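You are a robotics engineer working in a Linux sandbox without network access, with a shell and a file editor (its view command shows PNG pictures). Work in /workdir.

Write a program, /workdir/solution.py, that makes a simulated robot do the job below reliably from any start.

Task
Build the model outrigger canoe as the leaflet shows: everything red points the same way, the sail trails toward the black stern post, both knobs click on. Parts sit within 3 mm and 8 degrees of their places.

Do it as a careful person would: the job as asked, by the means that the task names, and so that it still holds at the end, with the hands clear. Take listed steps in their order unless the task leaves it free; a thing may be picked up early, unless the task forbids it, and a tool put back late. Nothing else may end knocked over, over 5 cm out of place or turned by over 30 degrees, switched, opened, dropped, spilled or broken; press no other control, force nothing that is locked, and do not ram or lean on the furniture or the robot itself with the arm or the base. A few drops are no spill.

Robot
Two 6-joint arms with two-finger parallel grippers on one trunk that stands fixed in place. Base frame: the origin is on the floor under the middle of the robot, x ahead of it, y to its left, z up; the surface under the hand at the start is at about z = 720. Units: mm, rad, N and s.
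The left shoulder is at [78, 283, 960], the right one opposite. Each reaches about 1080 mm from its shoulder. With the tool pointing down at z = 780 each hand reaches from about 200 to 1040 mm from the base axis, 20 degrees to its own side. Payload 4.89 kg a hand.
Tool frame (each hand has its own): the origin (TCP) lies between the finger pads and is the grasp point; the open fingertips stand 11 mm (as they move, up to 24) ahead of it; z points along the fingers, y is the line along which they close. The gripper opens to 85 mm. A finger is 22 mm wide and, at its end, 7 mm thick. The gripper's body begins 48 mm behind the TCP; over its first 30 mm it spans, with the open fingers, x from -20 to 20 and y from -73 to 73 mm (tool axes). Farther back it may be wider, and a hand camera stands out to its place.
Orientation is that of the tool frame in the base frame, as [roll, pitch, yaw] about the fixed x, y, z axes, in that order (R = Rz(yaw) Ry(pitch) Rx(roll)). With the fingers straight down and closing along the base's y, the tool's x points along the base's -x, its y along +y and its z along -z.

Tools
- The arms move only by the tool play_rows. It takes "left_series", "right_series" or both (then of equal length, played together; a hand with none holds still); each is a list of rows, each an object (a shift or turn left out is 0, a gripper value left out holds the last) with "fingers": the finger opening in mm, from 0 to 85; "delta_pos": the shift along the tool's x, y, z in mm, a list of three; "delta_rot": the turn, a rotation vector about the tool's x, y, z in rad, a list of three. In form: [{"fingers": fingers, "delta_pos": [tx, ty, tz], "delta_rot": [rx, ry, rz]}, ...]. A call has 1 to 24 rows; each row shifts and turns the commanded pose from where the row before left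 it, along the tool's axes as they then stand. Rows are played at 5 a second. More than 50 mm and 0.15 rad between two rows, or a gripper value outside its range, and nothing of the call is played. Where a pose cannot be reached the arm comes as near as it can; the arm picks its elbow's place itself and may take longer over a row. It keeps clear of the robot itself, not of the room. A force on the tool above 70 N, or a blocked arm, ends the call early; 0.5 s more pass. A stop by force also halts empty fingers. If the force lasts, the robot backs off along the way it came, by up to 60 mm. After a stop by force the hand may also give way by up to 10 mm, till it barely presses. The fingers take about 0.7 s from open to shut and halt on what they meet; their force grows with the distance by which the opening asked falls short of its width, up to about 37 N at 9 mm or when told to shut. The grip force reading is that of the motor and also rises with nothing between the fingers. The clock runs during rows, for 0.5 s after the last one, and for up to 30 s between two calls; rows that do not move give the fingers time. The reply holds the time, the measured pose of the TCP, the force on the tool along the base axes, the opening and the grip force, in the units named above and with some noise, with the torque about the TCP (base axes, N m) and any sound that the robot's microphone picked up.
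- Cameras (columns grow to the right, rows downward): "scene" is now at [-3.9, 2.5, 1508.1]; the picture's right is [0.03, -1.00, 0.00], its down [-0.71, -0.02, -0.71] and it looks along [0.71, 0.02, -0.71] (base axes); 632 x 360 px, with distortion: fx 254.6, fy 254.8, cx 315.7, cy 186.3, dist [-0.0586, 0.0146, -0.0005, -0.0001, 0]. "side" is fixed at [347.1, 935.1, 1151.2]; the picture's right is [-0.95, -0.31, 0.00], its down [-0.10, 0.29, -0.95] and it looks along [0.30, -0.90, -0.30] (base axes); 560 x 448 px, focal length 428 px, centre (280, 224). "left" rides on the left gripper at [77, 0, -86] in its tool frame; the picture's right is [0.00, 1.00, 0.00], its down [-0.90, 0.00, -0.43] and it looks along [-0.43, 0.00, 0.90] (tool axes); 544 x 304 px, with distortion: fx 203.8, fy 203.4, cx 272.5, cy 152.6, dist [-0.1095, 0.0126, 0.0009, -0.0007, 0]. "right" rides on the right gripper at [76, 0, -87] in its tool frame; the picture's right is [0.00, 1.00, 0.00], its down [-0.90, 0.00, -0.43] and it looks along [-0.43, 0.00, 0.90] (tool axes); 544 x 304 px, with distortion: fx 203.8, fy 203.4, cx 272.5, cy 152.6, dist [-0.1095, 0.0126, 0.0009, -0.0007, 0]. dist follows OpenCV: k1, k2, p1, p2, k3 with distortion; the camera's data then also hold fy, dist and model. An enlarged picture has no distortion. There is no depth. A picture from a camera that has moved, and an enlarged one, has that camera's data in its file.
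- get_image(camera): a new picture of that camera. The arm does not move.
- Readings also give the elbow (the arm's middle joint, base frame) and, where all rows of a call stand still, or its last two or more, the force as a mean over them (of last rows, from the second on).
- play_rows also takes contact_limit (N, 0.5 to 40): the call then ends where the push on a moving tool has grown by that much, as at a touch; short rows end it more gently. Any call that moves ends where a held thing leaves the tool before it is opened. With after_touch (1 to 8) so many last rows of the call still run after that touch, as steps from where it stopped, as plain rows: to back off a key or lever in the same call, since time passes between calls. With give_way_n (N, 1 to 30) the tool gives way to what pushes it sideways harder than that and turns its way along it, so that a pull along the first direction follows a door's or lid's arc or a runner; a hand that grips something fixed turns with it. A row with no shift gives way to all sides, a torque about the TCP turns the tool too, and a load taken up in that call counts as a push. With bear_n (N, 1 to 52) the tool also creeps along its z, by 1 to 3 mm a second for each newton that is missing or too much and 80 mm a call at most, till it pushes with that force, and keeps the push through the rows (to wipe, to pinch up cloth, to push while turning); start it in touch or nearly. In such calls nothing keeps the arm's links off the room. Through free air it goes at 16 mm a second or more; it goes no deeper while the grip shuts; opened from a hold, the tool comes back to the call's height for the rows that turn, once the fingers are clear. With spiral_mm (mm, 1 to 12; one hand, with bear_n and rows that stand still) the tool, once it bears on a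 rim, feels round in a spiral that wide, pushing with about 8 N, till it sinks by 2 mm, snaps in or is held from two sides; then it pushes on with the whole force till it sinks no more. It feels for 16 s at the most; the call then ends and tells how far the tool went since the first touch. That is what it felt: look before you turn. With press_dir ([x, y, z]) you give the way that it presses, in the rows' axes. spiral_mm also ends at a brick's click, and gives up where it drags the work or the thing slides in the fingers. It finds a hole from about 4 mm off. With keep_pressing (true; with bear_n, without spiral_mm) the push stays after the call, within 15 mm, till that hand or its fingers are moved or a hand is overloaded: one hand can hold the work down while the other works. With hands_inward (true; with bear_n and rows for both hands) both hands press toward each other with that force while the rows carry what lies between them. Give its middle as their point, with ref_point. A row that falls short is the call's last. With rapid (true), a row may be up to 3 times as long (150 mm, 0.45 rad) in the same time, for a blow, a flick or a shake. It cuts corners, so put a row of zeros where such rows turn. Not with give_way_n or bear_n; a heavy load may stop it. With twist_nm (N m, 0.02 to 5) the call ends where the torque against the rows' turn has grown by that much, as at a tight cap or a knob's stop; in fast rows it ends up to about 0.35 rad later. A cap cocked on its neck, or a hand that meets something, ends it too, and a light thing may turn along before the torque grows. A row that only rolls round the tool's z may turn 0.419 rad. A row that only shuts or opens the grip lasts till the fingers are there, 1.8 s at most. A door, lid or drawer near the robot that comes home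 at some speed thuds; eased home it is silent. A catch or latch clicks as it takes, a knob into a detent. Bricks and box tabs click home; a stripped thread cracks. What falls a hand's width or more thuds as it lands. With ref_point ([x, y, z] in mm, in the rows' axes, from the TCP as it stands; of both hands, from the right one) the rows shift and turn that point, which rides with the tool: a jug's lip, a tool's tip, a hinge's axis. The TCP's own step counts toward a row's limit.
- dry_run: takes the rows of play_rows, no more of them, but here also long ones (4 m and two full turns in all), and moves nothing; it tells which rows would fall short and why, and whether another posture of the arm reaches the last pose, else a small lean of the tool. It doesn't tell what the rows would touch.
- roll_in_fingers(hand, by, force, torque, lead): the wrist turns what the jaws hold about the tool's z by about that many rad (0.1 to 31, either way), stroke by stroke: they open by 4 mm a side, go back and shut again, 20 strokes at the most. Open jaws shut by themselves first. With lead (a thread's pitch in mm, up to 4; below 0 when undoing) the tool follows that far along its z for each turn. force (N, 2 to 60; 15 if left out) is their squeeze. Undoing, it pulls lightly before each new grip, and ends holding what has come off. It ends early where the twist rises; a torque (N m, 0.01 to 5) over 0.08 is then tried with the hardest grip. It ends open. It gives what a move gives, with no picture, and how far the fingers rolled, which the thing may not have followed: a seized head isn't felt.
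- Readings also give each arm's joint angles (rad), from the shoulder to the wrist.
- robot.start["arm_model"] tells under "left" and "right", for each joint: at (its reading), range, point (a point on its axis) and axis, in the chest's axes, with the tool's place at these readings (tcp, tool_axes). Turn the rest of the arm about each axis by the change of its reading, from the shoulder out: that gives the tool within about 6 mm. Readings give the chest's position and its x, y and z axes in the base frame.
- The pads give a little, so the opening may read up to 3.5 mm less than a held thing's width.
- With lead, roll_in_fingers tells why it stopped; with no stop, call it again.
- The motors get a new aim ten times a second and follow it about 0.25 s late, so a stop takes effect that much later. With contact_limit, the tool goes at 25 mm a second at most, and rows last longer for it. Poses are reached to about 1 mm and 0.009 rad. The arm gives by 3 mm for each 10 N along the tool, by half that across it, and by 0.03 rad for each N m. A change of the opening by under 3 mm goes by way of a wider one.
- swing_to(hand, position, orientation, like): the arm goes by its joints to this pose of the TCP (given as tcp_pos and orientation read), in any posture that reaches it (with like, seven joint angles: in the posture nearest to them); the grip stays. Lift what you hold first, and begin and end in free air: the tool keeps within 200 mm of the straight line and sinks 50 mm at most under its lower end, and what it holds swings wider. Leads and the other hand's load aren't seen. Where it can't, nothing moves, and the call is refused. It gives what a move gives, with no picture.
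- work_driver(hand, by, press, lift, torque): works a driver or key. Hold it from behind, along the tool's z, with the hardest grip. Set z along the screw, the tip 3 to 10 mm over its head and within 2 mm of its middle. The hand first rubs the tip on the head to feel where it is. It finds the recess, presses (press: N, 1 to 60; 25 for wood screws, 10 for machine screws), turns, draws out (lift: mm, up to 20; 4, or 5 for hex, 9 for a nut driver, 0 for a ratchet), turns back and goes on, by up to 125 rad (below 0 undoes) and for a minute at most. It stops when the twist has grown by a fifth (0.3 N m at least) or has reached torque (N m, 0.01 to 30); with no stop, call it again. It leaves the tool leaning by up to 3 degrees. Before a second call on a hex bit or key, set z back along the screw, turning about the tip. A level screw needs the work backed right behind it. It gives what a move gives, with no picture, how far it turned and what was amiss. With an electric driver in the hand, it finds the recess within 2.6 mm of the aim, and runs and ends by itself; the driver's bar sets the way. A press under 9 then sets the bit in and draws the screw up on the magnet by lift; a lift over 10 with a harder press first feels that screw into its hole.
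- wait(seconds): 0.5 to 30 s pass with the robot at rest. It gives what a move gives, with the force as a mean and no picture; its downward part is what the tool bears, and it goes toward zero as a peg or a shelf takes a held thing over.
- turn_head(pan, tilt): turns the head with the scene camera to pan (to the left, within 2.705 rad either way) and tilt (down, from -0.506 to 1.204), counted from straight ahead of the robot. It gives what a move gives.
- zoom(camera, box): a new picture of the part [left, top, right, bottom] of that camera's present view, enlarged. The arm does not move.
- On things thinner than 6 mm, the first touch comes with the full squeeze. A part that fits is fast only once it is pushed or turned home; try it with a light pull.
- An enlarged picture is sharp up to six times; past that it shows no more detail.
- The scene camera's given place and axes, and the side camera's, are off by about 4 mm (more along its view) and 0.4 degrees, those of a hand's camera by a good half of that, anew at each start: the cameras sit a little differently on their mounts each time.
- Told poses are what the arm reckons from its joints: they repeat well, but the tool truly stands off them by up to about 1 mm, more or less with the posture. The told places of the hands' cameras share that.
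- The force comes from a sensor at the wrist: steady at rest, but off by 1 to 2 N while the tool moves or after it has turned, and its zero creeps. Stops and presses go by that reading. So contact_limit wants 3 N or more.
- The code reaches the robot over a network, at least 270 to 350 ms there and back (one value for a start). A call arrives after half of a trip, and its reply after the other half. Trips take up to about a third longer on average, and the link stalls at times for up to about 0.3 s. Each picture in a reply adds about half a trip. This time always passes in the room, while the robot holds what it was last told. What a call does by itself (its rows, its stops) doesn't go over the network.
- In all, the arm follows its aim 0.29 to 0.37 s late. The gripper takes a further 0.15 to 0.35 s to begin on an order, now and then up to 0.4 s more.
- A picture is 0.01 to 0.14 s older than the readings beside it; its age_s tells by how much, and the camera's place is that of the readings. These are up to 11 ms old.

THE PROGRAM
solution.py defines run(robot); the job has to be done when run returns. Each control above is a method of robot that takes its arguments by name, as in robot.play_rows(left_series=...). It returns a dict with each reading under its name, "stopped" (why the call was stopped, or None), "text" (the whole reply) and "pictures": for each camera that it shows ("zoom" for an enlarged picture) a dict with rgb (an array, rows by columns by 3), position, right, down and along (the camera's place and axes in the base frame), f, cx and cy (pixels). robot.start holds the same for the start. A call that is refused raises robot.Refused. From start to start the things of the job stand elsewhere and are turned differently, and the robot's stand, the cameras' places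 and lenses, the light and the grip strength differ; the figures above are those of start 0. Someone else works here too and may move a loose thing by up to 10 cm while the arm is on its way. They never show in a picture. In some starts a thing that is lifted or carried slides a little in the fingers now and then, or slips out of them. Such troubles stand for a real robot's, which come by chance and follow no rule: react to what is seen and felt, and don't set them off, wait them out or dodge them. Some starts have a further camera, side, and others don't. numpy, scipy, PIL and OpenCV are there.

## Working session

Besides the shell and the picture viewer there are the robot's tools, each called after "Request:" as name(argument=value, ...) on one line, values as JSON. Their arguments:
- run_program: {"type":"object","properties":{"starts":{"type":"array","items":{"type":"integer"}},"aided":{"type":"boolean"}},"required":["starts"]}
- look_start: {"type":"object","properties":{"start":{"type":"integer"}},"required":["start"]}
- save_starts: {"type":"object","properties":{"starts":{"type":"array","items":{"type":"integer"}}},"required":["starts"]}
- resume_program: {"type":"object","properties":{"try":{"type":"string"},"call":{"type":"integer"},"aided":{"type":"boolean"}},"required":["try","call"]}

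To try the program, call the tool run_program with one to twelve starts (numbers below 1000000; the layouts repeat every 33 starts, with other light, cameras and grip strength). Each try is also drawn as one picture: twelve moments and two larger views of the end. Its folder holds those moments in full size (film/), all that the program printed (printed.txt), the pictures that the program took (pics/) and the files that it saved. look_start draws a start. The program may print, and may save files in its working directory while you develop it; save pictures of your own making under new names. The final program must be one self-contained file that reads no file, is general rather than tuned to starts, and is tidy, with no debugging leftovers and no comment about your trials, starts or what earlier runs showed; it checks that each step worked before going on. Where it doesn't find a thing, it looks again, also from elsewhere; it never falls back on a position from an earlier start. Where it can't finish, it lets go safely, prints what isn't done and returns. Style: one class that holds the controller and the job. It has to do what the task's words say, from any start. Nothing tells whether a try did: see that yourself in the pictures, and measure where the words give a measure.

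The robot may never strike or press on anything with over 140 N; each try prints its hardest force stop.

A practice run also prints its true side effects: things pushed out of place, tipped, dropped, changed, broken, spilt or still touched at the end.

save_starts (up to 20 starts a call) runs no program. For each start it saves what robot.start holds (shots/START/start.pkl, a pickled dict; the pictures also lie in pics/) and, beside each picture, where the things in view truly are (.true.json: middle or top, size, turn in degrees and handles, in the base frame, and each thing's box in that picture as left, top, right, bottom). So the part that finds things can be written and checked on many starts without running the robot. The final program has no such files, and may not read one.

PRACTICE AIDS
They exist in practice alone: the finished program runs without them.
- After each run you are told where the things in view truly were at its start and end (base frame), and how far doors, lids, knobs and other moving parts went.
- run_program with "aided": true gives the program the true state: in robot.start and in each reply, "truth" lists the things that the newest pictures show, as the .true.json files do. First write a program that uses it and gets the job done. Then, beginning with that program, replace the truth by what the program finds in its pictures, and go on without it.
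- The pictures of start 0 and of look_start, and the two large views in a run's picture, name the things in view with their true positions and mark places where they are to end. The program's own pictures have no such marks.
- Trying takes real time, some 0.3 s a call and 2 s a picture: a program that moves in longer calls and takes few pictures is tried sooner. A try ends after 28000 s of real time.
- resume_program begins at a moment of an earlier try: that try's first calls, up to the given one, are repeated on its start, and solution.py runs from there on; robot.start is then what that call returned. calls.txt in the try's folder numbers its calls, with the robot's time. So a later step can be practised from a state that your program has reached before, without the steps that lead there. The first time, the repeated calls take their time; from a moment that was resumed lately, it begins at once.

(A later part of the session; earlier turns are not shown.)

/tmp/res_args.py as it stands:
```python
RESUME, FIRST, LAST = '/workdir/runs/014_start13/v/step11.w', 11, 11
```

```bash
cd /workdir && sed -n 300,620p src/30_job.py
```

```text
        self.travel(held.hand, meeting.tool)
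        self.set_fingers(taker, opening_for(meeting.width))
        self.travel(taker, self.held_pose() @ meeting.grip @ frame(-Z * BACK_OFF))
        self.holding()
        corners = apply(self.held_pose(), corners_of(held.kind.shape))
        self.measure_grip([self.look(hand, corners, 1.4) for hand in (taker, held.hand)])
        hold = self.grasp(taker, held.kind, self.held_pose() @ meeting.grip, meeting.grip, meeting.width)
        self.release(hold)
        self.park(held.hand)

    def view_joint(self, hand, number, pose):
        """A view of a step's place and of its part, which is at this pose."""
        corners, place = corners_of(SHAPES[STEPS[number][0]]), self.place_of(number)
        near = self.tool(hand)[:3, 3]
        points = near + np.clip(np.r_[apply(pose, corners), apply(place, corners)] - near, -95, 95)
        return self.look(hand, np.r_[points, ring(place[:3, 3], 45)], 1.2)

    def fit_canoe(self, view, number, spread, pivot):
        """Where this view shows the hull and what is built on it to be, leaving out one step's part."""
        hull = self.fixtures["hull"]
        canoe = HULL + [solid(piece.colour, apply(inv(hull) @ part.pose, piece.points))
                        for step, part in self.built.items() if step != number for piece in part.kind.shape]
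        others = [(part.kind.shape, part.pose) for step, part in self.built.items() if step == number]
        others += [(self.held.kind.shape, self.held_pose())] if self.held else []
        return self.fit([view], canoe, hull, spread, others, pivot)

    def view_canoe(self):
        """The head's view of the canoe, with the camera's place corrected by how it shows the hull."""
        hull = self.fixtures["hull"]
        view = self.look("scene", apply(hull, [(-200, -130, 10), (200, -130, 10), (0, 0, 340)]), 1.0)
        middle = apply(hull, middle_of(HULL))
        sight = axes_frame(middle, Y, middle - view.pose[:3, 3])
        for play in (3, 1):
            found = self.fit_canoe(view, None, (play, play, 4 * play, 1e-3, 1e-3, 0.003), sight)
            view.pose = hull @ inv(found.pose) @ view.pose
        self.last = found
        return view

    def measure_place(self, view, number):
        """Where this view shows a step's place to be; it takes clear signs to believe that the stand has slid."""
        pivot = frame(self.place_of(number)[:3, 3])
        stayed, slid = (self.fit_canoe(view, number, (play, play, 0.5, 1e-4, 1e-4, 0.004 * play), pivot)
                        for play in (1, 6))
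        found = slid if slid.support > stayed.support + 0.08 else stayed
        self.last = found
        if found.support < 0.3:
            raise RuntimeError("the canoe is not where it was")
        self.move_fixture("hull", axes_frame((*found.pose[:2, 3], self.table), found.pose[:3, 1], Z))
        return found.pose @ frame(STEPS[number][1])

    def measure_joint(self, number):
        """Measures the held part and its place; gives the hand's view and the place.

        The sail's place leans with the mast, and the head's camera adds a view across the hand's.
        """
        views = [self.view_joint(self.held.hand, number, self.held_pose())]
        place = self.measure_place(views[0], number)
        if self.held.kind.name == "sail":
            hull, mast = place @ inv(frame(STEPS[number][1])), self.built[number - 1]
            views.append(self.view_canoe())
            foot = hull @ frame(STEPS[number - 1][1])
            leaning = self.fit(views, mast.kind.shape, foot, (0.2, 0.2, 0.1, 0.015, 0.015, 1e-3),
                               self.bodies(mast) + [(SHAPES["sail"], self.held_pose())], foot)
            self.trace_mast(leaning, foot)
            place = frame(apply(leaning.pose - foot, Z * MAST_LENGTH)) @ place
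        self.measure_grip(views)
        return views[0], place

    @staticmethod
    def is_home(view, pose, place):
        """Whether a part is at its place, allowing for how poorly a view tells distance."""
        miss, ray = (pose - place)[:3, 3], unit((place - view.pose)[:3, 3])
        return norm(np.cross(miss, ray)) < 1.9 and abs(miss @ ray) < 5 and norm(turn_of(inv(place) @ pose)) < 0.09

    @staticmethod
    def next_try(home, misses):
        """The sideways shift from home that is likeliest to go in, given where it did not."""
        offsets = np.array(list(product(np.arange(-4.5, 4.6, 0.3), np.arange(-3, 3.1, 0.3))))
        chance = np.exp(-norm(offsets / (0.8, 0.5), axis=1))
        shifts = offsets @ axes_frame((0, 0, 0), home[:3, 1], -Z)[:3, :2].T
        for miss in misses:
            chance[norm(shifts[:, :2] + (home - miss)[:2, 3], axis=1) < 1] *= 0.05
        return shifts[((cdist(shifts, shifts) < 0.85) @ chance).argmax()]

    def peck(self, number):
        """Lowers the held part, lifting and shifting it a little each time that it meets a rim.

        It is pushed only so hard that it does not slide in the fingers.
        """
        held, hand, kind, misses = self.held, self.held.hand, self.held.kind, []
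        limit = float(np.clip(0.24 * self.state[hand + "_gripper_force"], 4, 10))
        while len(misses) < 12:
            self.holding()
            grip = held.grip
            view, place = self.measure_joint(number)
            self.trace_peck(place)
            if norm(apply(held.grip - grip, [LEVEL, Z * -15]), axis=1).max() > 1.2:
                misses = [miss @ inv(grip) @ held.grip for miss in misses]
            if misses:
                if self.has_snapped() or self.is_seated(view, place, lenient=len(misses) > 2):
                    return
                self.lift_off(view, place)
            home = place @ held.grip
            home = frame(self.next_try(home, misses)) @ home
            above = frame(Z * (kind.depth + 3.5)) @ home
            if not self.is_clear(hand, above, held.width, None, 3):
                raise RuntimeError(f"the {kind.name} has turned too far in the fingers")
            self.glide(hand, above, 5)
            if norm((self.aim[hand] - above)[:2, 3]) > 0.3:
                self.glide(hand, above)
            if not self.feel(hand, frame(Z * -8) @ home, 0.6 + limit / 10, limit):
                self.glide(hand, frame(Z * (self.tool(hand) - home)[2, 3]) @ home)
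            misses.append(self.tool(hand))
        raise RuntimeError(f"the {kind.name} does not go home")

    def is_seated(self, view, place, lenient):
        """Whether the held part is so far home that it will slide the rest of the way by itself."""
        kind = self.held.kind
        spare = max(kind.depth - 12, 0) / 3
        proud = SNAP if kind.name == "knob" else kind.depth / 3.5 if lenient else spare
        return any(self.is_home(view, self.held_pose(), frame(Z * height) @ place)
                   for height in np.linspace(-spare, proud, 7))

    def lift_off(self, view, place):
        """Lifts the held part off a rim, whose height tells how far from the camera the part really is."""
        held, hand, kind, pose = self.held, self.held.hand, self.held.kind, self.held_pose()
        sunk, ray = kind.depth - (pose - place)[2, 3], unit((view.pose - pose)[:3, 3])
        if kind.name not in ("float", "boom", "seat") and -10 < sunk < 2 + 5 * ray[2]:
            held.grip = inv(frame(min(2 * ray[2], 0.9) * (sunk - 0.7) * ray) @ pose) @ self.tool(hand)
        if self.feel(hand, frame(Z * (4 + max(sunk, 0))) @ self.aim[hand], 3, 7):
            self.loose.append(sighting(kind, self.held_pose()))
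            self.release()
            raise RuntimeError(f"the {kind.name} is jammed")

    def has_snapped(self):
        return self.heard.rfind("snap") > self.heard.rfind("pop")

    def click_on(self, hand, number):
        """Presses on a knob with the lowest point of the shut fingers until it snaps."""
        tool, top = self.aim[hand], apply(self.place_of(number), Z * 17)
        tip = (-np.clip(30 * tool[2, 0], -8, 8), 0, fingertip(0))
        press = frame(top - apply(tool, tip)) @ tool
        self.set_fingers(hand, 0)
        for force in (18, 30):
            if not self.has_snapped():
                self.glide(hand, frame(Z * 7) @ press)
                self.feel(hand, frame(Z * -0.7 * force) @ press, 2, force)
        self.glide(hand, frame(Z * 10) @ press)
        self.glide(hand, tool)
        self.set_fingers(hand, 27)
        if not self.has_snapped():
            raise RuntimeError("the knob does not click on")

    def insert(self, number):
        held, hand, kind = self.held, self.held.hand, self.held.kind
        costs, tools = self.awkwardness(hand, held, [self.place_of(number)], held.grip[None], [held.width],
                                        kind.depth + HOVER)
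        turn = inv(self.place_of(number)) @ tools[0, 0] @ inv(held.grip)
        if not np.isfinite(costs[0, 0]):
            raise RuntimeError(f"the {kind.name} cannot be put in with this grip")
        self.travel(hand, frame(Z * (kind.depth + HOVER)) @ tools[0, 0])
        self.holding()
        self.feel(hand, frame(Z * (kind.depth + 10)) @ tools[0, 0], 5, 8)
        held.grip = grip = turn @ held.grip
        self.heard = ""
        self.peck(number)
        self.built[number] = sighting(kind, self.place_of(number) @ (SAG if kind.name == "sail" else np.eye(4)))
        self.release()
        if kind.name == "knob" and not self.has_snapped():
            self.click_on(hand, number)
        felt_home = norm((held.grip - grip)[:3, 3]) < 3
        self.verify(number, self.view_joint(hand, number, self.built[number].pose), 1 if felt_home else 2)

    def is_built(self, view, number):
        """Whether this view shows the step's part in its place."""
        part, place = self.built[number], self.measure_place(view, number)
        place = place @ inv(self.place_of(number)) @ part.pose
        found = self.check(view, part.kind.shape, place, (1, 1, 1, 0.02, 0.02, 0.03), self.bodies(part), place)
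        self.trace_verify(view, number, found, place)
        return found.belief > 0.3 and found.seen > 0.35 and self.is_home(view, found.pose, place)

    def verify(self, number, view, needed):
        """Checks that so many of up to three views show a part in its place; if not, it counts as loose again."""
        part, views = self.built[number], [view]
        corners = apply(part.pose, corners_of(part.kind.shape))
        while (needed := needed - self.is_built(views[-1], number)) and len(views) < 3:
            hand = self.peer(apply(part.pose, middle_of(part.kind.shape)), 130 + 0.7 * np.ptp(corners, axis=0).max(),
                             part, views)
            views.append(self.look(hand, np.r_[corners + 35, corners - 35], 1.0))
        if needed:
            del self.built[number]
            found = self.fit(views, part.kind.shape, part.pose, (4, 4, 6, 0.07, 0.07, 0.15), self.bodies(), part.pose)
            if found.support > 0.45:
                self.loose.append(sighting(part.kind, found.pose))
            raise RuntimeError(f"the {part.kind.name} is not in its place")

    def review(self):
        """Checks everything built so far, and takes off again what stands over a part that has gone astray."""
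        for hand in SIDE:
            self.park(hand)
        view = self.view_canoe()
        for number in sorted(self.built):
            if not self.succeeds(self.verify, number, view, 1):
                self.suspect(number)
        for number in sorted(self.built, reverse=True):
            if any(carrier not in self.built for carrier in CARRIERS.get(number, ())):
                part = self.built.pop(number)
                self.loose.append(part)
                route = min(self.routes(part, number), key=lambda route: route.cost, default=None)
                if route and self.line_up(route):
                    self.pick(route)
                    self.set_down(number)

    # ------------------------------------------------------------ the job

    def prepare(self):
        self.look_round()
        for hand in SIDE:
            self.calibrate(hand)
        self.park("left")
        self.measure_table("right")
        self.measure_hull()
        self.search(self.missing())

    def build(self, number):
        """Fetches the part of a step, changes the grip on it if need be, and builds it in."""
        self.trail = []
        if self.held:
            self.lay_aside()
        while not self.held:
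            if len(self.trail) > 4:
                raise RuntimeError(f"no grip on the {STEPS[number][0]} will do")
            route = self.approach(number)
            self.pick(route)
            if route.change:
                route.change(number)
        self.insert(number)

    def suspect(self, number):
        """Notes where the part of a step that went wrong may have fallen."""
        name, places = STEPS[number][0], []
        for place in (*self.trail[::-1], self.place_of(number)[:3, 3]):
            if all(norm((place - other)[:2]) > 70 for other in places):
                places.append(np.r_[place[:2], self.table + 25])
        if self.trail or name not in self.upset:
            self.upset[name] = places

    def recover(self, number):
        """Frees the hands after a step went wrong, and looks where things have got to."""
        if self.held:
            self.trail.append(self.held_pose()[:3, 3])
        self.suspect(number)
        if number in self.built and STEPS[number][0] == "knob" and not self.has_snapped():
            self.loose.append(self.built.pop(number))
        if self.held:
            self.succeeds(self.park, OTHER[self.held.hand])
            self.feel(self.held.hand, frame(Z * 40) @ self.aim[self.held.hand], 5, 9)
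        for hand in SIDE:
            self.succeeds(self.park, hand)
        self.look_round()
        if self.held:
            self.succeeds(self.holding)
        if self.held:
            self.set_down(step_of(self.held.kind.name))
        if self.built:
            self.review()

    def succeeds(self, action, *arguments):
        """Tries something, and reports a mishap instead of passing it on."""
        try:
            action(*arguments)
        except (RuntimeError, self.robot.Refused) as trouble:
            print(trouble)
            self.trace_trouble(trouble)
            return False
        return True

    def next_step(self):
        return min(set(range(len(STEPS))) - set(self.built), default=None)

    def attempt(self, number):
        """Does a step, or clears up after it. All is checked before the knobs lock it, and at the end."""
        if not self.succeeds(self.build, number):
            self.succeeds(self.recover, number)
        elif self.next_step() in (step_of("knob"), None):
            self.succeeds(self.review)

    def let_go(self):
        """Lowers what is held straight down until it rests on something, and opens the fingers."""
        hand = self.held.hand
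        self.feel(hand, frame(Z * (self.table - self.aim[hand][2, 3])) @ self.aim[hand], 3, 4)
        self.release()

    def work(self):
        ready = any(self.succeeds(self.prepare) for _ in range(3))
        tried = []
        while ready and (number := self.next_step()) is not None and tried.count(number) < TRIES:
            tried.append(number)
            self.attempt(number)
        for action in (self.lay_aside, self.let_go):
            if self.held:
                self.succeeds(action)
        for hand in 2 * list(SIDE):
            self.succeeds(self.park, hand)
        left = ", ".join(name for number, (name, _) in enumerate(STEPS) if number not in self.built)
        print(f"not built in: {left}" if left else "the canoe is built")


def run(robot):
    CanoeBuilder(robot).work()
```

```bash
cd /workdir && cat dev/dbg.py dev/t_job.py dev/t_slip.py dev/lg.sh dev/res.sh; ls runs/019_start99
```

```text
# ================= debugging aids (development builds only)
import pickle, time, os, traceback
cv2.setNumThreads(1)
np.set_printoptions(suppress=True, precision=1, linewidth=200)
NAMES = {'outrigger float': 'float', 'boom knob': 'knob', 'canoe seat': 'seat', 'canoe hull': 'hull', 'parts block': 'block', 'plug rack': 'rack'}
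LOG = None
def log(*a):
    global LOG
    LOG = LOG or open('log.txt', 'w')
    print(*a, file=LOG, flush=True)

class Proxy:
    def __init__(s, robot):
        s.r, s.start, s.Refused, s.n = robot, robot.start, robot.Refused, 0
        s.truth = robot.start.get('truth') or []; s.truth0 = s.truth; s.t = 0; s.pic = None
    def __getattr__(s, name):
        def call(**kw):
            if s.t > 1900: raise KeyboardInterrupt
            r = getattr(s.r, name)(**kw); s.n += 1
            s.t = r.get('time_s', s.t)
            if r.get('pictures'):
                s.pic = list(r['pictures'].values())[0]
                s.truth = r.get('truth') or []
            if r.get('stopped') and 'as much as was asked' not in r['stopped']: log(f'  [{s.n}] stopped:', r['stopped'])
            for k in r:
                if 'sound' in k or 'heard' in k or 'went' in k or 'microphone' in k: log(f'  [{s.n}]', k, r[k])
            if 'reach' in r.get('text', ''): log(f'  [{s.n}] TEXT', r['text'][:300])
            with open('texts.txt', 'a') as f: print(f'--- {s.n} {name}', {k: v for k, v in kw.items() if 'series' not in k}, '\n' + r.get('text', ''), file=f)
            return r
        return call

class Debug(CanoeBuilder):
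    def __init__(self, robot):
        super().__init__(Proxy(robot)); os.makedirs('v', exist_ok=True)
    def world(self):
        pack = lambda p: p and {k: (v.name if k == 'kind' else v) for k, v in vars(p).items()}
        return dict(state={k: v for k, v in self.state.items() if k != 'pictures'}, aim=dict(self.aim), mount=dict(self.mount), trim=self.trim, table=self.table, extra=dict(upset=dict(self.upset), trail=list(self.trail), heard=self.heard),
                    fixtures=dict(self.fixtures), loose=[pack(p) for p in self.loose], built={k: pack(p) for k, p in self.built.items()}, held=pack(self.held),
                    lenses={c: {k: (v if k != 'rgb' else v.shape) for k, v in l.items()} for c, l in self.lenses.items()})
    def look(self, camera, *a):
        view = super().look(camera, *a)
        view.n = self.robot.n
        pic = {k: v for k, v in self.robot.pic.items() if k != 'rgb'}
        pickle.dump(dict(camera=camera, pic=pic, pose=view.pose, world=self.world(), truth=self.robot.truth, truth0=self.robot.truth0,
                         stack=[f.name for f in traceback.extract_stack()[-6:-1]]), open(f'v/{view.n:03d}.pkl', 'wb'))
        return view
    def error(self, name, shape, pose, truth):
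        c = apply(pose, middle_of(shape))
        d = [c - t['centre'] for t in truth if NAMES.get(t['name'], t['name']) == name]
        return min(d, key=norm) if d else None
    def report(self, tag, truth=None):
        truth = truth or self.robot.truth0
        log(f'[{self.robot.n}] t={self.robot.t:.0f} cpu={time.process_time():.0f}', tag, 'missing', self.missing())
        for name, pose in self.fixtures.items():
            log('   ', name, pose[:3, 3], np.degrees(turn_of(pose)), 'err', self.error(name, FIXTURES[name], pose, truth))
        for p in self.loose:
            log('   ', p.kind.name, apply(p.pose, middle_of(p.kind.shape)), 'up', p.pose[2, :3], 'b %.2f' % p.belief, 'err', self.error(p.kind.name, p.kind.shape, p.pose, truth))
    def at(self): return f'[{self.robot.n} t={self.robot.t:.0f} c={time.process_time():.0f}]'
    def diff(self, a, b, ref=None):
        "b relative to a: shift and turn in the hull's axes (or ref's)"
        R = (self.fixtures['hull'] if ref is None else ref)[:3, :3]
        return ('%s %s°' % ((np.round(R.T @ (b[:3, 3] - a[:3, 3]), 1) + 0).tolist(), (np.round(np.degrees(R.T @ turn_of(b @ inv(a))), 1) + 0).tolist())).replace(', ', ',')
    def force(self, hand): return np.round(self.fixtures['hull'][:3, :3].T @ self.state[hand + '_contact_force'], 1).tolist()
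    def pick(self, route):
        p = route.part
        log(self.at(), 'PICK', p.kind.name, route.hand, 'cost %.1f' % route.cost, route.change and route.change.__name__, 'w', route.width, 'tilt %.0f' % np.degrees(np.arccos(min(1, -route.tool[2, 2]))),
            'at', apply(p.pose, middle_of(p.kind.shape)), 'b %.2f' % p.belief, 'err', self.error(p.kind.name, p.kind.shape, p.pose, self.robot.truth))
        super().pick(route)
    def grasp(self, hand, kind, tool, grip, width):
        h = super().grasp(hand, kind, tool, grip, width)
        log(self.at(), '  grasped', hand, 'w', self.opening(hand), 'miss', self.diff(tool, self.tool(hand)), 'F', self.force(hand))
        return h
    def measure_grip(self, view):
        a = self.held_pose(); f = super().measure_grip(view); k = self.held.kind
        log(self.at(), ' hand', self.diff(a, self.held_pose(), self.tool(self.held.hand)), 's%.2f' % f.support, 'w', self.opening(self.held.hand), 'err0', self.error(k.name, k.shape, a, self.robot.truth), 'err', self.error(k.name, k.shape, self.held_pose(), self.robot.truth), self.tt(k.name, a), self.note)
        self.note = ''
        return f
    def tt(self, name, pose):
        T = [t for t in self.robot.truth if NAMES.get(t['name'], t['name']) == name]
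        t = min(T, key=lambda t: norm(pose[:3, 3] - t['centre']), default=None)
        return t and 'yaw %d tilt %d' % (t['yaw'], t['tilt'])
    note = ''
    def measure_place(self, view, number):
        a = self.place_of(number); p = super().measure_place(view, number)
        self.note = '| hull %s s%.2f' % (self.diff(a, p).split(' ')[0], self.last.support)
        return p
    def trace_peck(self, place): log('      off', self.diff(place, self.held_pose()), 'F', self.force(self.held.hand))
    def trace_verify(self, view, number, f, place):
        p = self.built[number]
        log(self.at(), '  VERIFY', self.is_home(view, f.pose, place), self.diff(place, f.pose), 'b %.2f seen %.2f' % (f.belief, f.seen), 'goal-truth', self.error(p.kind.name, p.kind.shape, p.pose, self.robot.truth), self.tt(p.kind.name, p.pose), self.note)
    def trace_trouble(self, t): log(self.at(), 'TROUBLE', t, [f.name for f in traceback.extract_tb(t.__traceback__)][1:])
    def inspect(self, point, *a):
        super().inspect(point, *a); log(self.at(), 'inspected', np.round(point), 'missing', self.missing())
    def checkpoint(self, n):
        pickle.dump(self.world(), open(f'v/at{self.robot.n}.w', 'wb')); log(self.at(), 'STEP', n, STEPS[n][0])
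    def resume(self, path):
        w = pickle.load(open(path, 'rb'))
        unpack = lambda p: p and SimpleNamespace(**{k: (KINDS[v] if k == 'kind' else v) for k, v in p.items()})
        for k in ('aim', 'mount', 'trim', 'table', 'fixtures'): setattr(self, k, w[k])
        self.loose = [unpack(p) for p in w['loose']]; self.built = {k: unpack(p) for k, p in w['built'].items()}; self.held = unpack(w['held'])
        self.lenses = {c: {k: (np.zeros(v, np.uint8) if k == 'rgb' else v) for k, v in l.items()} for c, l in w['lenses'].items()}
        self.state = w['state']; vars(self).update(w.get('extra', {}))
    def trace_fixture(self, name, fits): log('    fixture', name, ['%.2f' % f.support for f in fits])
    def trace_mast(self, f, foot): log('      mast', self.diff(foot @ frame(Z * 105), f.pose @ frame(Z * 105)), 's%.2f' % f.support, 'err', self.error('mast', SHAPES['mast'], f.pose, self.robot.truth), 'across s%.2f' % self.last.support)
    def trace_recognise(self, kind, results): self.results = sorted(results, key=lambda r: -r[0])
    def examine(self, kind, place, part=None):
        self.seen_truth = []; super().examine(kind, place, part); m, P = self.results[0]
        self.robot.truth = self.seen_truth
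        log(self.at(), 'EXAMINED', kind.name, 'close' if part else 'wide', np.round(place), 'merits', ['%.2f' % r[0] for r in self.results[:1] + self.results[-1:]], 'at', apply(P, middle_of(kind.shape)), 'up', P[2, :3], 'flat' if self.settle(kind, P) is not P else '',
            'err', self.error(kind.name, kind.shape, P, self.seen_truth), self.tt(kind.name, P))
    seen_truth = []
    def make_view(self, *a):
        self.seen_truth = self.seen_truth[-200:] + list(self.robot.truth); return super().make_view(*a)
TRIES = 5
class Job(Debug):
    def prepare(self):
        super().prepare(); self.report('prepared'); log('table', self.table)
    def attempt(self, n):
        self.checkpoint(n); return super().attempt(n)
    def look_round(self):
        super().look_round()
        if self.built or self.upset: self.report('looked round', self.robot.truth)
    def click_on(self, *a):
        log(self.at(), 'CLICK_ON'); super().click_on(*a)
    def lay_aside(self):
        log(self.at(), 'LAY_ASIDE'); super().lay_aside()
    def review(self):
        log(self.at(), 'REVIEW'); super().review(); log(self.at(), 'REVIEWED', sorted(self.built))
def run(robot):
    try: Job(robot).work()
    except KeyboardInterrupt: print('TIME CAP')
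    except Exception:
        log(traceback.format_exc()); print('CRASHED')
class Job(Job):
    "lets some parts fall early on their way, as real slips do"
    armed = False
    def play(self, hand, rows, **options):
        if self.armed and self.held and hand == self.held.hand and any(f.name == 'travel' for f in traceback.extract_stack()):
            self.armed = False
            k = min(int(self.dice.uniform(0.03, 0.8) * len(rows)), max(len(rows) - 5, 0))
            rows = rows + [{} for _ in range(k + 9 - len(rows))]
            rows[k]['fingers'] = min(self.held.width + 12, 85); rows[k + 4]['fingers'] = max(self.held.width - SQUEEZE, 0)
            log(self.at(), 'DROPPING', self.held.kind.name, 'row', k, 'of', len(rows))
        return super().play(hand, rows, **options)
    def pick(self, route):
        super().pick(route)
        if self.step in self.doomed: self.doomed.remove(self.step); self.armed = True
    def attempt(self, n):
        self.step = n; return super().attempt(n)
    def work(self):
        self.dice = np.random.default_rng(int(abs(self.tool('left')[0, 3]) * 1000) + int(self.lenses['scene']['rgb'].sum()))
        self.doomed = list(self.dice.choice(12, DROPS, replace=False, p=np.array(WEIGHTS) / sum(WEIGHTS))); super().work()
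DROPS = 2
WEIGHTS = [1, .5, .5, .3, .3, .4, .4, 1.5, 1.5, 3, 2, 3]
#!/bin/bash
# lg.sh RUN STEP [maxlines]
awk -v s="STEP $2 " 'index($0,s){p=1} /Traceback/{exit} p' /workdir/runs/$1/log.txt | sed -e 's/ c=[0-9]*//' -e 's/  */ /g' -e 's/\[ /[/g' | head -${3:-30} | cut -c1-200
#!/bin/bash
# res.sh RUN CALL [LAST] [extra.py]: builds a program that goes on from the STEP checkpoint at that call
echo "RESUME, LAST = '/workdir/runs/$1/v/at$2.w', ${3:-11}" > /tmp/res_args.py
cd /workdir; python3 dev/build.py dev/dbg.py dev/t_job.py /tmp/res_args.py dev/t_res.py $4; grep "^\[$2 .*STEP" runs/$1/log.txt
calls.txt
film
film.png
log.txt
pics
printed.txt
solution.py
texts.txt
v
```

```bash
cd /workdir && for s in 99 102 104; do echo "=== $s"; grep -nE "DROP|TROUBLE|EXAMINED|STEP 9" runs/019_start$s/log.txt | cut -c1-220 | head -40; done
```

```text
=== 99
114:[213 t=486 c=47] STEP 9 stern post
117:[222 t=507 c=47] DROPPING stern post row 1 of 10
118:[223 t=511 c=47] TROUBLE the stern post has slipped ['build', 'insert', 'holding']
144:[238 t=534 c=55] STEP 9 stern post
145:[244 t=548 c=70] EXAMINED stern post close [796. 401. 765.] merits ['0.09', '0.09'] at [796.1 399.3 764.2] up [1.  0.  0.2] flat err [ 0.1 -0.7  0.2] yaw -89 tilt 80
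158:[260 t=589 c=89] EXAMINED stern post close [796. 400. 765.] merits ['-0.08', '-0.33'] at [786.3 395.7 733.5] up [-0.2  1.  -0. ]  err [ -9.7  -4.3 -30.5] yaw -89 tilt 80
159:[266 t=614 c=101] EXAMINED stern post wide [792. 388. 746.] merits ['0.27', '0.27'] at [796.1 398.7 764.1] up [ 1.  -0.   0.2] flat err [ 0.1 -1.3  0.1] yaw -89 tilt 80
160:[272 t=636 c=114] EXAMINED stern post close [796. 399. 765.] merits ['0.04', '0.04'] at [796.3 399.2 765. ] up [ 1.  -0.   0.2] flat err [ 0.3 -0.8  1. ] yaw -89 tilt 80
161:[278 t=661 c=122] EXAMINED stern post wide [784. 220. 746.] merits ['0.41', '0.41'] at [795.9 399.1 764.6] up [1.  0.  0.2] flat err [-0.1 -0.9  0.6] yaw -89 tilt 80
162:[284 t=680 c=136] EXAMINED stern post close [796. 399. 765.] merits ['0.06', '0.06'] at [796.2 399.2 765. ] up [ 1.  -0.   0.2] flat err [ 0.2 -0.8  1. ] yaw -89 tilt 80
190:[364 t=932 c=180] EXAMINED stern post wide [807. 201. 746.] merits ['0.14', '0.02'] at [722.9  79.5 775.9] up [ 0.3 -0.8  0.5]  err [ -73.1 -320.5   11.9] yaw -89 tilt 80
191:[371 t=962 c=193] EXAMINED stern post close [723.  79. 776.] merits ['-0.11', '-0.11'] at [686.  104.2 748.9] up [1.  0.1 0.1]  err [-110.  -295.8  -15.1] yaw -89 tilt 80
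192:[377 t=985 c=203] EXAMINED stern post wide [667. 201. 746.] merits ['0.12', '-0.00'] at [647.  143.2 745.6] up [ 1.  -0.1  0.1]  err [-149.  -256.8  -18.4] yaw -89 tilt 80
193:[383 t=1007 c=218] EXAMINED stern post close [647. 143. 746.] merits ['0.05', '-0.06'] at [655.4  92.2 747.9] up [-0.7 -0.5 -0.5]  err [-140.6 -307.8  -16.1] yaw -89 tilt 80
194:[390 t=1040 c=227] EXAMINED stern post wide [806. -59. 746.] merits ['0.08', '-0.01'] at [821.3  95.1 751.2] up [ 1.  -0.1  0.1]  err [  25.3 -304.9  -12.8] yaw -89 tilt 80
195:[396 t=1061 c=239] EXAMINED stern post wide [666. -59. 746.] merits ['0.16', '0.16'] at [659.8   5.4 733.1] up [-0.   1.  -0.1]  err [-136.2 -394.6  -30.9] yaw -89 tilt 80
196:[404 t=1095 c=254] EXAMINED stern post close [660.   5. 733.] merits ['0.05', '0.05'] at [661.8   4.  738. ] up [-0.7 -0.7 -0.1]  err [-134.2 -396.   -26. ] yaw -89 tilt 80
197:[410 t=1120 c=261] EXAMINED stern post wide [666. 387. 746.] merits ['0.52', '0.19'] at [796.4 399.3 765.2] up [ 1.  -0.   0.2] flat err [ 0.4 -0.7  1.2] yaw -89 tilt 80
198:[416 t=1139 c=272] EXAMINED stern post close [796. 399. 765.] merits ['0.07', '0.07'] at [796.2 399.1 765.2] up [ 1.  -0.   0.2] flat err [ 0.2 -0.9  1.2] yaw -89 tilt 80
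199:[422 t=1162 c=281] EXAMINED stern post wide [826. 386. 745.] merits ['0.26', '0.26'] at [796.4 399.1 764.9] up [ 1.  -0.   0.2] flat err [ 0.4 -0.9  0.9] yaw -89 tilt 80
200:[428 t=1184 c=293] EXAMINED stern post close [796. 399. 765.] merits ['0.05', '0.05'] at [796.2 398.9 764.5] up [1.  0.  0.2] flat err [ 0.2 -1.1  0.5] yaw -89 tilt 80
201:[434 t=1207 c=303] EXAMINED stern post wide [911. 194. 746.] merits ['0.12', '-0.01'] at [844.5 314.3 740.3] up [ 0.9 -0.5  0. ]  err [ 48.5 -85.7 -23.7] yaw -89 tilt 80
202:[440 t=1229 c=314] EXAMINED stern post wide [905. -26. 746.] merits ['0.07', '-0.13'] at [820.7 108.  771.6] up [-0.3 -0.6  0.8]  err [  24.7 -292.     7.6] yaw -89 tilt 80
203:[440 t=1229 c=314] TROUBLE no stern post is to be seen ['build', 'approach', 'find']
229:[455 t=1264 c=321] STEP 9 stern post
230:[461 t=1276 c=329] EXAMINED stern post close [796. 401. 765.] merits ['0.06', '0.06'] at [796.1 399.3 765.3] up [ 1.  -0.   0.2] flat err [ 0.1 -0.7  1.3] yaw -89 tilt 80
242:[477 t=1314 c=346] EXAMINED stern post wide [792. 388. 746.] merits ['0.18', '0.18'] at [807.8 390.8 754.7] up [1.  0.1 0.1]  err [11.8 -9.2 -9.3] yaw -89 tilt 80
243:[483 t=1333 c=359] EXAMINED stern post close [808. 391. 755.] merits ['0.00', '0.00'] at [796.2 399.1 764.5] up [ 1.  -0.   0.2] flat err [ 0.2 -0.9  0.5] yaw -89 tilt 80
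244:[489 t=1358 c=369] EXAMINED stern post wide [784. 220. 746.] merits ['0.16', '-0.08'] at [648.9 338.9 732.7] up [ 0.3  0.9 -0. ]  err [-147.1  -61.1  -31.3] yaw -89 tilt 80
245:[495 t=1380 c=381] EXAMINED stern post close [649. 339. 733.] merits ['0.03', '-0.34'] at [704.2 296.3 767.9] up [ 0.2  0.6 -0.8]  err [ -91.8 -103.7    3.9] yaw -89 tilt 80
271:[568 t=1606 c=417] EXAMINED stern post wide [807. 201. 746.] merits ['0.06', '-0.02'] at [708.1  40.8 763.5] up [-0.3  1.   0. ]  err [ -87.9 -359.2   -0.5] yaw -89 tilt 80
272:[575 t=1633 c=427] EXAMINED stern post wide [667. 201. 746.] merits ['0.17', '0.17'] at [645.9  47.5 739.1] up [-0.9  0.1 -0.3]  err [-150.1 -352.5  -24.9] yaw -89 tilt 80
273:[581 t=1654 c=445] EXAMINED stern post close [646.  47. 739.] merits ['0.13', '0.13'] at [660.6  57.4 740.8] up [-0.1 -1.   0.1]  err [-135.4 -342.6  -23.2] yaw -89 tilt 80
274:[588 t=1689 c=454] EXAMINED stern post wide [806. -59. 746.] merits ['0.10', '0.01'] at [827.5  92.2 754.2] up [1.  0.2 0.1]  err [  31.5 -307.8   -9.8] yaw -89 tilt 80
275:[594 t=1711 c=465] EXAMINED stern post wide [666. -59. 746.] merits ['0.08', '-0.02'] at [653.5   1.7 749.3] up [1.  0.1 0.2]  err [-142.5 -398.3  -14.7] yaw -89 tilt 80
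276:[601 t=1737 c=476] EXAMINED stern post wide [666. 387. 746.] merits ['0.33', '0.33'] at [795.8 399.8 764.3] up [ 1.  -0.   0.2] flat err [-0.2 -0.2  0.3] yaw -89 tilt 80
277:[607 t=1759 c=488] EXAMINED stern post close [796. 400. 765.] merits ['0.15', '0.15'] at [796.2 399.7 764.3] up [ 1.  -0.   0.2] flat err [ 0.2 -0.3  0.3] yaw -89 tilt 80
278:[613 t=1784 c=498] EXAMINED stern post wide [826. 386. 745.] merits ['0.38', '0.38'] at [796.2 399.6 765.1] up [ 1.  -0.   0.2] flat err [ 0.2 -0.4  1.1] yaw -89 tilt 80
279:[619 t=1805 c=511] EXAMINED stern post close [796. 400. 765.] merits ['0.05', '0.05'] at [795.9 399.1 765.3] up [ 1.  -0.   0.2] flat err [-0.1 -0.9  1.3] yaw -89 tilt 80
280:[625 t=1830 c=521] EXAMINED stern post wide [910. 194. 747.] merits ['0.02', '-0.17'] at [820.5 155.2 750.5] up [-1.  -0.1 -0.2]  err [  24.5 -244.8  -13.5] yaw -89 tilt 80
=== 102
114:[211 t=501 c=52] STEP 9 stern post
117:[222 t=526 c=53] DROPPING stern post row 0 of 9
118:[223 t=529 c=53] TROUBLE the stern post has slipped ['build', 'insert', 'holding']
143:[239 t=566 c=67] STEP 9 stern post
155:[255 t=602 c=89] EXAMINED stern post wide [843. 337. 745.] merits ['0.25', '0.25'] at [864.5 406.1 746. ] up [ 0.1 -0.9 -0.3]  err [ 0.5 -0.9  0. ] yaw -26 tilt 107
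156:[261 t=624 c=100] EXAMINED stern post close [865. 406. 746.] merits ['0.07', '0.07'] at [864.5 406.3 746.4] up [ 0.1 -0.9 -0.3]  err [ 0.5 -0.7  0.4] yaw -26 tilt 107
157:[267 t=648 c=110] EXAMINED stern post wide [836. 170. 745.] merits ['0.06', '-0.10'] at [731.8 265.5 738.8] up [ 0.9 -0.4  0.3]  err [-132.2 -141.5   -7.2] yaw -26 tilt 107
184:[341 t=873 c=150] EXAMINED stern post wide [856. 149. 745.] merits ['0.13', '-0.16'] at [749.7  19.2 762.2] up [0.5 0.7 0.5]  err [-114.3 -387.8   16.2] yaw -26 tilt 107
185:[348 t=904 c=166] EXAMINED stern post close [750.  19. 762.] merits ['0.06', '0.00'] at [706.1  36.3 745.6] up [-0.8  0.4 -0.3]  err [-157.9 -370.7   -0.4] yaw -26 tilt 107
186:[354 t=931 c=176] EXAMINED stern post wide [716. 149. 745.] merits ['0.10', '0.10'] at [697.2 -13.7 755.2] up [1.  0.2 0.3]  err [-166.8 -420.7    9.2] yaw -26 tilt 107
187:[361 t=960 c=186] EXAMINED stern post wide [ 856. -111.  745.] merits ['0.04', '-0.09'] at [879.5  -9.  791.1] up [-0.9  0.4 -0.3]  err [  15.5 -416.    45.1] yaw -26 tilt 107
188:[367 t=983 c=197] EXAMINED stern post wide [ 716. -111.  745.] merits ['0.21', '0.21'] at [706.  -56.9 743.1] up [-0.7  0.6 -0.4]  err [-158.  -463.9   -2.9] yaw -26 tilt 107
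189:[373 t=1008 c=210] EXAMINED stern post close [706. -57. 743.] merits ['0.06', '-0.31'] at [716.1  -2.1 743. ] up [ 0.9 -0.   0.3]  err [-147.9 -409.1   -3. ] yaw -26 tilt 107
190:[380 t=1036 c=218] EXAMINED stern post wide [716. 335. 745.] merits ['0.04', '0.04'] at [811.8 165.3 754.1] up [ 0.3 -0.6  0.7]  err [ -52.2 -241.7    8.1] yaw -26 tilt 107
191:[386 t=1058 c=227] EXAMINED stern post wide [876. 335. 745.] merits ['0.24', '0.24'] at [864.6 406.1 746.3] up [ 0.1 -0.9 -0.3]  err [ 0.6 -0.9  0.3] yaw -26 tilt 107
192:[392 t=1078 c=242] EXAMINED stern post close [865. 406. 746.] merits ['0.06', '0.06'] at [864.3 406.5 746.1] up [ 0.1 -0.9 -0.3]  err [ 0.3 -0.5  0.1] yaw -26 tilt 107
193:[398 t=1107 c=251] EXAMINED stern post wide [972. 161. 745.] merits ['-0.01', '-0.07'] at [821.1 265.9 738.8] up [ 0.9 -0.5  0.2]  err [ -42.9 -141.1   -7.2] yaw -26 tilt 107
194:[405 t=1135 c=260] EXAMINED stern post wide [961. -59. 745.] merits ['-0.08', '-0.09'] at [861.4  -6.4 737.7] up [ 0.1  1.  -0. ]  err [  -2.6 -413.4   -8.3] yaw -26 tilt 107
195:[405 t=1135 c=260] TROUBLE no stern post is to be seen ['build', 'approach', 'find']
220:[421 t=1180 c=272] STEP 9 stern post
232:[437 t=1212 c=290] EXAMINED stern post wide [843. 337. 745.] merits ['-0.10', '-0.10'] at [847.1 401.8 740.4] up [-0.9 -0.  -0.5]  err [-16.9  -5.2  -5.6] yaw -26 tilt 107
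233:[443 t=1234 c=301] EXAMINED stern post wide [836. 170. 745.] merits ['-0.06', '-0.29'] at [789.5 104.1 762.5] up [-0.   1.   0.3]  err [ -74.5 -302.9   16.5] yaw -26 tilt 107
255:[503 t=1422 c=335] EXAMINED stern post close [690. -52. 734.] merits ['-0.01', '-0.07'] at [702.6 -17.1 753.1] up [ 1.  -0.   0.2] flat err [-161.4 -424.1    7.1] yaw -26 tilt 107
261:[523 t=1492 c=353] EXAMINED stern post wide [857. 149. 745.] merits ['0.14', '-0.08'] at [757.1  13.9 778.4] up [-0.8  0.6  0.2]  err [-106.9 -393.1   32.4] yaw -26 tilt 107
262:[529 t=1516 c=363] EXAMINED stern post close [757.  14. 778.] merits ['0.06', '-0.30'] at [712.2   3.7 738.6] up [0.3 0.9 0.3]  err [-151.8 -403.3   -7.4] yaw -26 tilt 107
263:[536 t=1543 c=374] EXAMINED stern post wide [717. 149. 745.] merits ['0.20', '0.17'] at [704.6   5.2 745.1] up [-0.8  0.6  0. ]  err [-159.4 -401.8   -0.9] yaw -26 tilt 107
264:[542 t=1568 c=389] EXAMINED stern post close [705.   5. 745.] merits ['0.06', '0.02'] at [698.    1.6 760.3] up [ 0.9 -0.4  0.3]  err [-166.  -405.4   14.3] yaw -26 tilt 107
265:[550 t=1606 c=399] EXAMINED stern post wide [ 856. -111.  745.] merits ['0.24', '0.13'] at [783.1  25.6 790.7] up [-0.  -1.   0.2]  err [ -80.9 -381.4   44.7] yaw -26 tilt 107
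266:[556 t=1629 c=411] EXAMINED stern post close [783.  26. 791.] merits ['-0.07', '-0.14'] at [769.3 -70.5 773.8] up [-0.9 -0.3 -0.3]  err [ -94.7 -477.5   27.8] yaw -26 tilt 107
267:[562 t=1653 c=421] EXAMINED stern post wide [ 716. -111.  745.] merits ['0.12', '0.12'] at [700.3 -62.1 732.8] up [-0.9  0.1 -0.4]  err [-163.7 -469.1  -13.2] yaw -26 tilt 107
268:[569 t=1679 c=431] EXAMINED stern post wide [716. 335. 744.] merits ['0.29', '0.29'] at [865.4 406.  745.6] up [ 0.1 -0.9 -0.3]  err [ 1.4 -1.  -0.4] yaw -26 tilt 107
269:[575 t=1703 c=440] EXAMINED stern post close [865. 406. 746.] merits ['0.09', '0.09'] at [864.8 406.5 745.5] up [ 0.2 -0.9 -0.3]  err [ 0.8 -0.5 -0.5] yaw -26 tilt 107
270:[581 t=1724 c=451] EXAMINED stern post wide [876. 334. 745.] merits ['0.24', '0.24'] at [864.5 406.2 745.9] up [ 0.1 -0.9 -0.3]  err [ 0.5 -0.8 -0.1] yaw -26 tilt 107
271:[587 t=1749 c=466] EXAMINED stern post close [865. 406. 746.] merits ['0.08', '0.08'] at [864.6 406.3 746. ] up [ 0.2 -0.9 -0.3]  err [ 0.6 -0.7  0. ] yaw -26 tilt 107
272:[593 t=1776 c=474] EXAMINED stern post wide [972. 161. 745.] merits ['0.06', '0.05'] at [868.4 263.8 741.3] up [ 0.9 -0.4  0.1]  err [   4.4 -143.2   -4.7] yaw -26 tilt 107
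273:[600 t=1802 c=485] EXAMINED stern post wide [961. -59. 745.] merits ['-0.01', '-0.23'] at [848.7 -58.9 754.5] up [-0.2 -1.   0.1]  err [ -15.3 -465.9    8.5] yaw -26 tilt 107
274:[600 t=1802 c=485] TROUBLE no stern post is to be seen ['build', 'approach', 'find']
299:[616 t=1851 c=499] STEP 9 stern post
311:[632 t=1883 c=518] EXAMINED stern post wide [843. 337. 745.] merits ['0.35', '0.35'] at [864.5 406.  746.1] up [ 0.1 -0.9 -0.3]  err [ 0.5 -1.   0.1] yaw -26 tilt 107
=== 104
110:[200 t=445 c=53] STEP 9 stern post
113:[209 t=467 c=54] DROPPING stern post row 2 of 11
114:[210 t=471 c=54] TROUBLE the stern post has slipped ['build', 'insert', 'holding']
139:[225 t=502 c=68] STEP 9 stern post
151:[241 t=538 c=90] EXAMINED stern post wide [826. 316. 745.] merits ['0.38', '0.38'] at [864.7 281.3 763. ] up [1.  0.  0.2] flat err [ 0.7  0.3 -1. ] yaw -89 tilt 80
152:[247 t=559 c=105] EXAMINED stern post close [865. 281. 764.] merits ['0.09', '0.09'] at [864.1 281.2 763.9] up [ 1.  -0.   0.2] flat err [ 0.1  0.2 -0.1] yaw -89 tilt 80
153:[254 t=592 c=114] EXAMINED stern post wide [885. 119. 745.] merits ['-0.02', '-0.21'] at [865.2  52.6 752.1] up [-0.1 -1.   0.2]  err [   1.2 -228.4  -11.9] yaw -89 tilt 80
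164:[282 t=686 c=124] TROUBLE no camera can be brought to look there ['inspect', 'inspect', 'peer']
180:[325 t=802 c=146] EXAMINED stern post wide [906.  99. 745.] merits ['0.17', '0.03'] at [827.8  62.2 771.6] up [-0.5  0.7  0.4]  err [ -36.2 -218.8    7.6] yaw -89 tilt 80
181:[331 t=823 c=160] EXAMINED stern post close [828.  62. 772.] merits ['-0.08', '-0.32'] at [785.3 -29.6 758.8] up [ 0.9 -0.2  0.3]  err [ -78.7 -310.6   -5.2] yaw -89 tilt 80
182:[337 t=848 c=170] EXAMINED stern post wide [766.  99. 745.] merits ['0.04', '-0.07'] at [761.5  44.9 742.5] up [ 0.5 -0.9  0. ]  err [-102.5 -236.1  -21.5] yaw -89 tilt 80
183:[345 t=879 c=179] EXAMINED stern post wide [ 907. -161.  745.] merits ['0.11', '0.01'] at [ 809.7 -125.5  765.7] up [-0.2  0.8  0.6]  err [ -54.3 -406.5    1.7] yaw -89 tilt 80
184:[351 t=902 c=190] EXAMINED stern post wide [ 767. -161.  745.] merits ['0.13', '0.13'] at [ 752.2 -122.4  751.6] up [ 0.  -0.8  0.6]  err [-111.8 -403.4  -12.4] yaw -89 tilt 80
185:[357 t=923 c=204] EXAMINED stern post close [ 752. -122.  752.] merits ['0.13', '-0.02'] at [754.9 -47.2 745. ] up [-0.7  0.7 -0.2]  err [-109.1 -328.2  -19. ] yaw -89 tilt 80
186:[364 t=953 c=212] EXAMINED stern post wide [700. 302. 745.] merits ['0.36', '0.36'] at [864.6 281.4 763.1] up [1.  0.  0.2] flat err [ 0.6  0.4 -0.9] yaw -89 tilt 80
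187:[370 t=974 c=221] EXAMINED stern post close [865. 281. 764.] merits ['-0.05', '-0.42'] at [786.6 279.7 734.5] up [-0.  1.  0.]  err [-77.4  -1.3 -29.5] yaw -89 tilt 80
188:[376 t=994 c=228] EXAMINED stern post wide [859. 317. 745.] merits ['0.30', '0.30'] at [864.6 280.8 763.4] up [1.  0.  0.2] flat err [ 0.6 -0.2 -0.6] yaw -89 tilt 80
189:[382 t=1014 c=236] EXAMINED stern post close [865. 281. 764.] merits ['-0.04', '-0.39'] at [803.2 281.2 735.7] up [-0. -1. -0.]  err [-60.8   0.2 -28.3] yaw -89 tilt 80
190:[388 t=1035 c=245] EXAMINED stern post wide [958. 162. 745.] merits ['0.29', '0.29'] at [864.5 281.3 763.9] up [1.  0.  0.2] flat err [ 0.5  0.3 -0.1] yaw -89 tilt 80
191:[394 t=1059 c=257] EXAMINED stern post close [865. 281. 764.] merits ['-0.03', '-0.39'] at [864.3 281.2 763.5] up [ 1.  -0.   0.2] flat err [ 0.3  0.2 -0.5] yaw -89 tilt 80
192:[401 t=1088 c=266] EXAMINED stern post wide [969. -58. 746.] merits ['0.05', '-0.08'] at [ 920.4 -104.   754.3] up [ 1.  -0.2  0.1]  err [  56.4 -385.    -9.7] yaw -89 tilt 80
193:[401 t=1088 c=266] TROUBLE no stern post is to be seen ['build', 'approach', 'find']
218:[416 t=1125 c=278] STEP 9 stern post
230:[432 t=1157 c=294] EXAMINED stern post wide [826. 316. 745.] merits ['0.29', '0.29'] at [863.8 281.2 764.2] up [ 1.  -0.   0.2] flat err [-0.2  0.2  0.2] yaw -89 tilt 80
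231:[438 t=1176 c=303] EXAMINED stern post close [864. 281. 764.] merits ['-0.00', '-0.41'] at [801.4 309.8 732.3] up [ 0.2 -1.   0. ]  err [-62.6  28.8 -31.7] yaw -89 tilt 80
232:[444 t=1199 c=313] EXAMINED stern post wide [885. 119. 745.] merits ['0.28', '0.28'] at [864.6 280.8 764.1] up [ 1.  -0.   0.2] flat err [ 0.6 -0.2  0.1] yaw -89 tilt 80
233:[450 t=1221 c=320] EXAMINED stern post close [865. 281. 764.] merits ['-0.04', '-0.43'] at [806.2 256.9 734.7] up [ 0.  1. -0.]  err [-57.8 -24.1 -29.3] yaw -89 tilt 80
244:[476 t=1306 c=329] TROUBLE no camera can be brought to look there ['inspect', 'inspect', 'peer']
260:[519 t=1421 c=354] EXAMINED stern post wide [906.  99. 745.] merits ['0.16', '0.04'] at [837.2  56.7 773.6] up [-0.1 -0.5  0.9]  err [ -26.8 -224.3    9.6] yaw -89 tilt 80
261:[525 t=1447 c=366] EXAMINED stern post close [837.  57. 774.] merits ['-0.17', '-0.17'] at [869.2  55.4 752.3] up [1.  0.  0.2] flat err [   5.2 -225.6  -11.7] yaw -89 tilt 80
262:[531 t=1469 c=374] EXAMINED stern post wide [766.  99. 745.] merits ['0.10', '0.10'] at [762.4  59.8 738.7] up [-0.1  1.  -0. ]  err [-101.6 -221.2  -25.3] yaw -89 tilt 80
263:[540 t=1501 c=381] EXAMINED stern post wide [ 907. -161.  745.] merits ['0.10', '0.10'] at [ 807.3 -126.6  763.4] up [-0.2  0.8  0.6]  err [ -56.7 -407.6   -0.6] yaw -89 tilt 80
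264:[546 t=1521 c=392] EXAMINED stern post wide [ 767. -161.  745.] merits ['0.11', '0.11'] at [ 758.7 -103.8  733.5] up [-0.  1. -0.]  err [-105.3 -384.8  -30.5] yaw -89 tilt 80
265:[553 t=1547 c=400] EXAMINED stern post wide [700. 302. 745.] merits ['0.13', '0.13'] at [857.9 280.4 764.8] up [1.  0.  0.2] flat err [-6.1 -0.6  0.8] yaw -89 tilt 80
266:[559 t=1569 c=412] EXAMINED stern post close [858. 280. 764.] merits ['-0.04', '-0.26'] at [864.2 281.2 764.3] up [1.  0.  0.2] flat err [0.2 0.2 0.3] yaw -89 tilt 80
267:[565 t=1593 c=421] EXAMINED stern post wide [859. 317. 745.] merits ['0.39', '0.39'] at [864.6 281.2 763.3] up [1.  0.  0.2] flat err [ 0.6  0.2 -0.7] yaw -89 tilt 80
268:[571 t=1617 c=433] EXAMINED stern post close [865. 281. 764.] merits ['0.09', '0.09'] at [864.4 281.1 764. ] up [ 1.  -0.   0.2] flat err [ 0.4  0.1 -0. ] yaw -89 tilt 80
269:[577 t=1642 c=448] EXAMINED stern post wide [958. 162. 746.] merits ['0.13', '-0.12'] at [822.8  59.1 762.5] up [-0.9 -0.2 -0.4]  err [ -41.2 -221.9   -1.5] yaw -89 tilt 80
270:[583 t=1671 c=459] EXAMINED stern post close [823.  59. 763.] merits ['-0.05', '-0.33'] at [784.4 -34.3 742.3] up [-0.9  0.1 -0.3]  err [ -79.6 -315.3  -21.7] yaw -89 tilt 80
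271:[590 t=1699 c=469] EXAMINED stern post wide [968. -57. 746.] merits ['0.10', '-0.01'] at [ 920.5 -103.1  753.1] up [ 1.  -0.2  0.2]  err [  56.5 -384.1  -10.9] yaw -89 tilt 80
```

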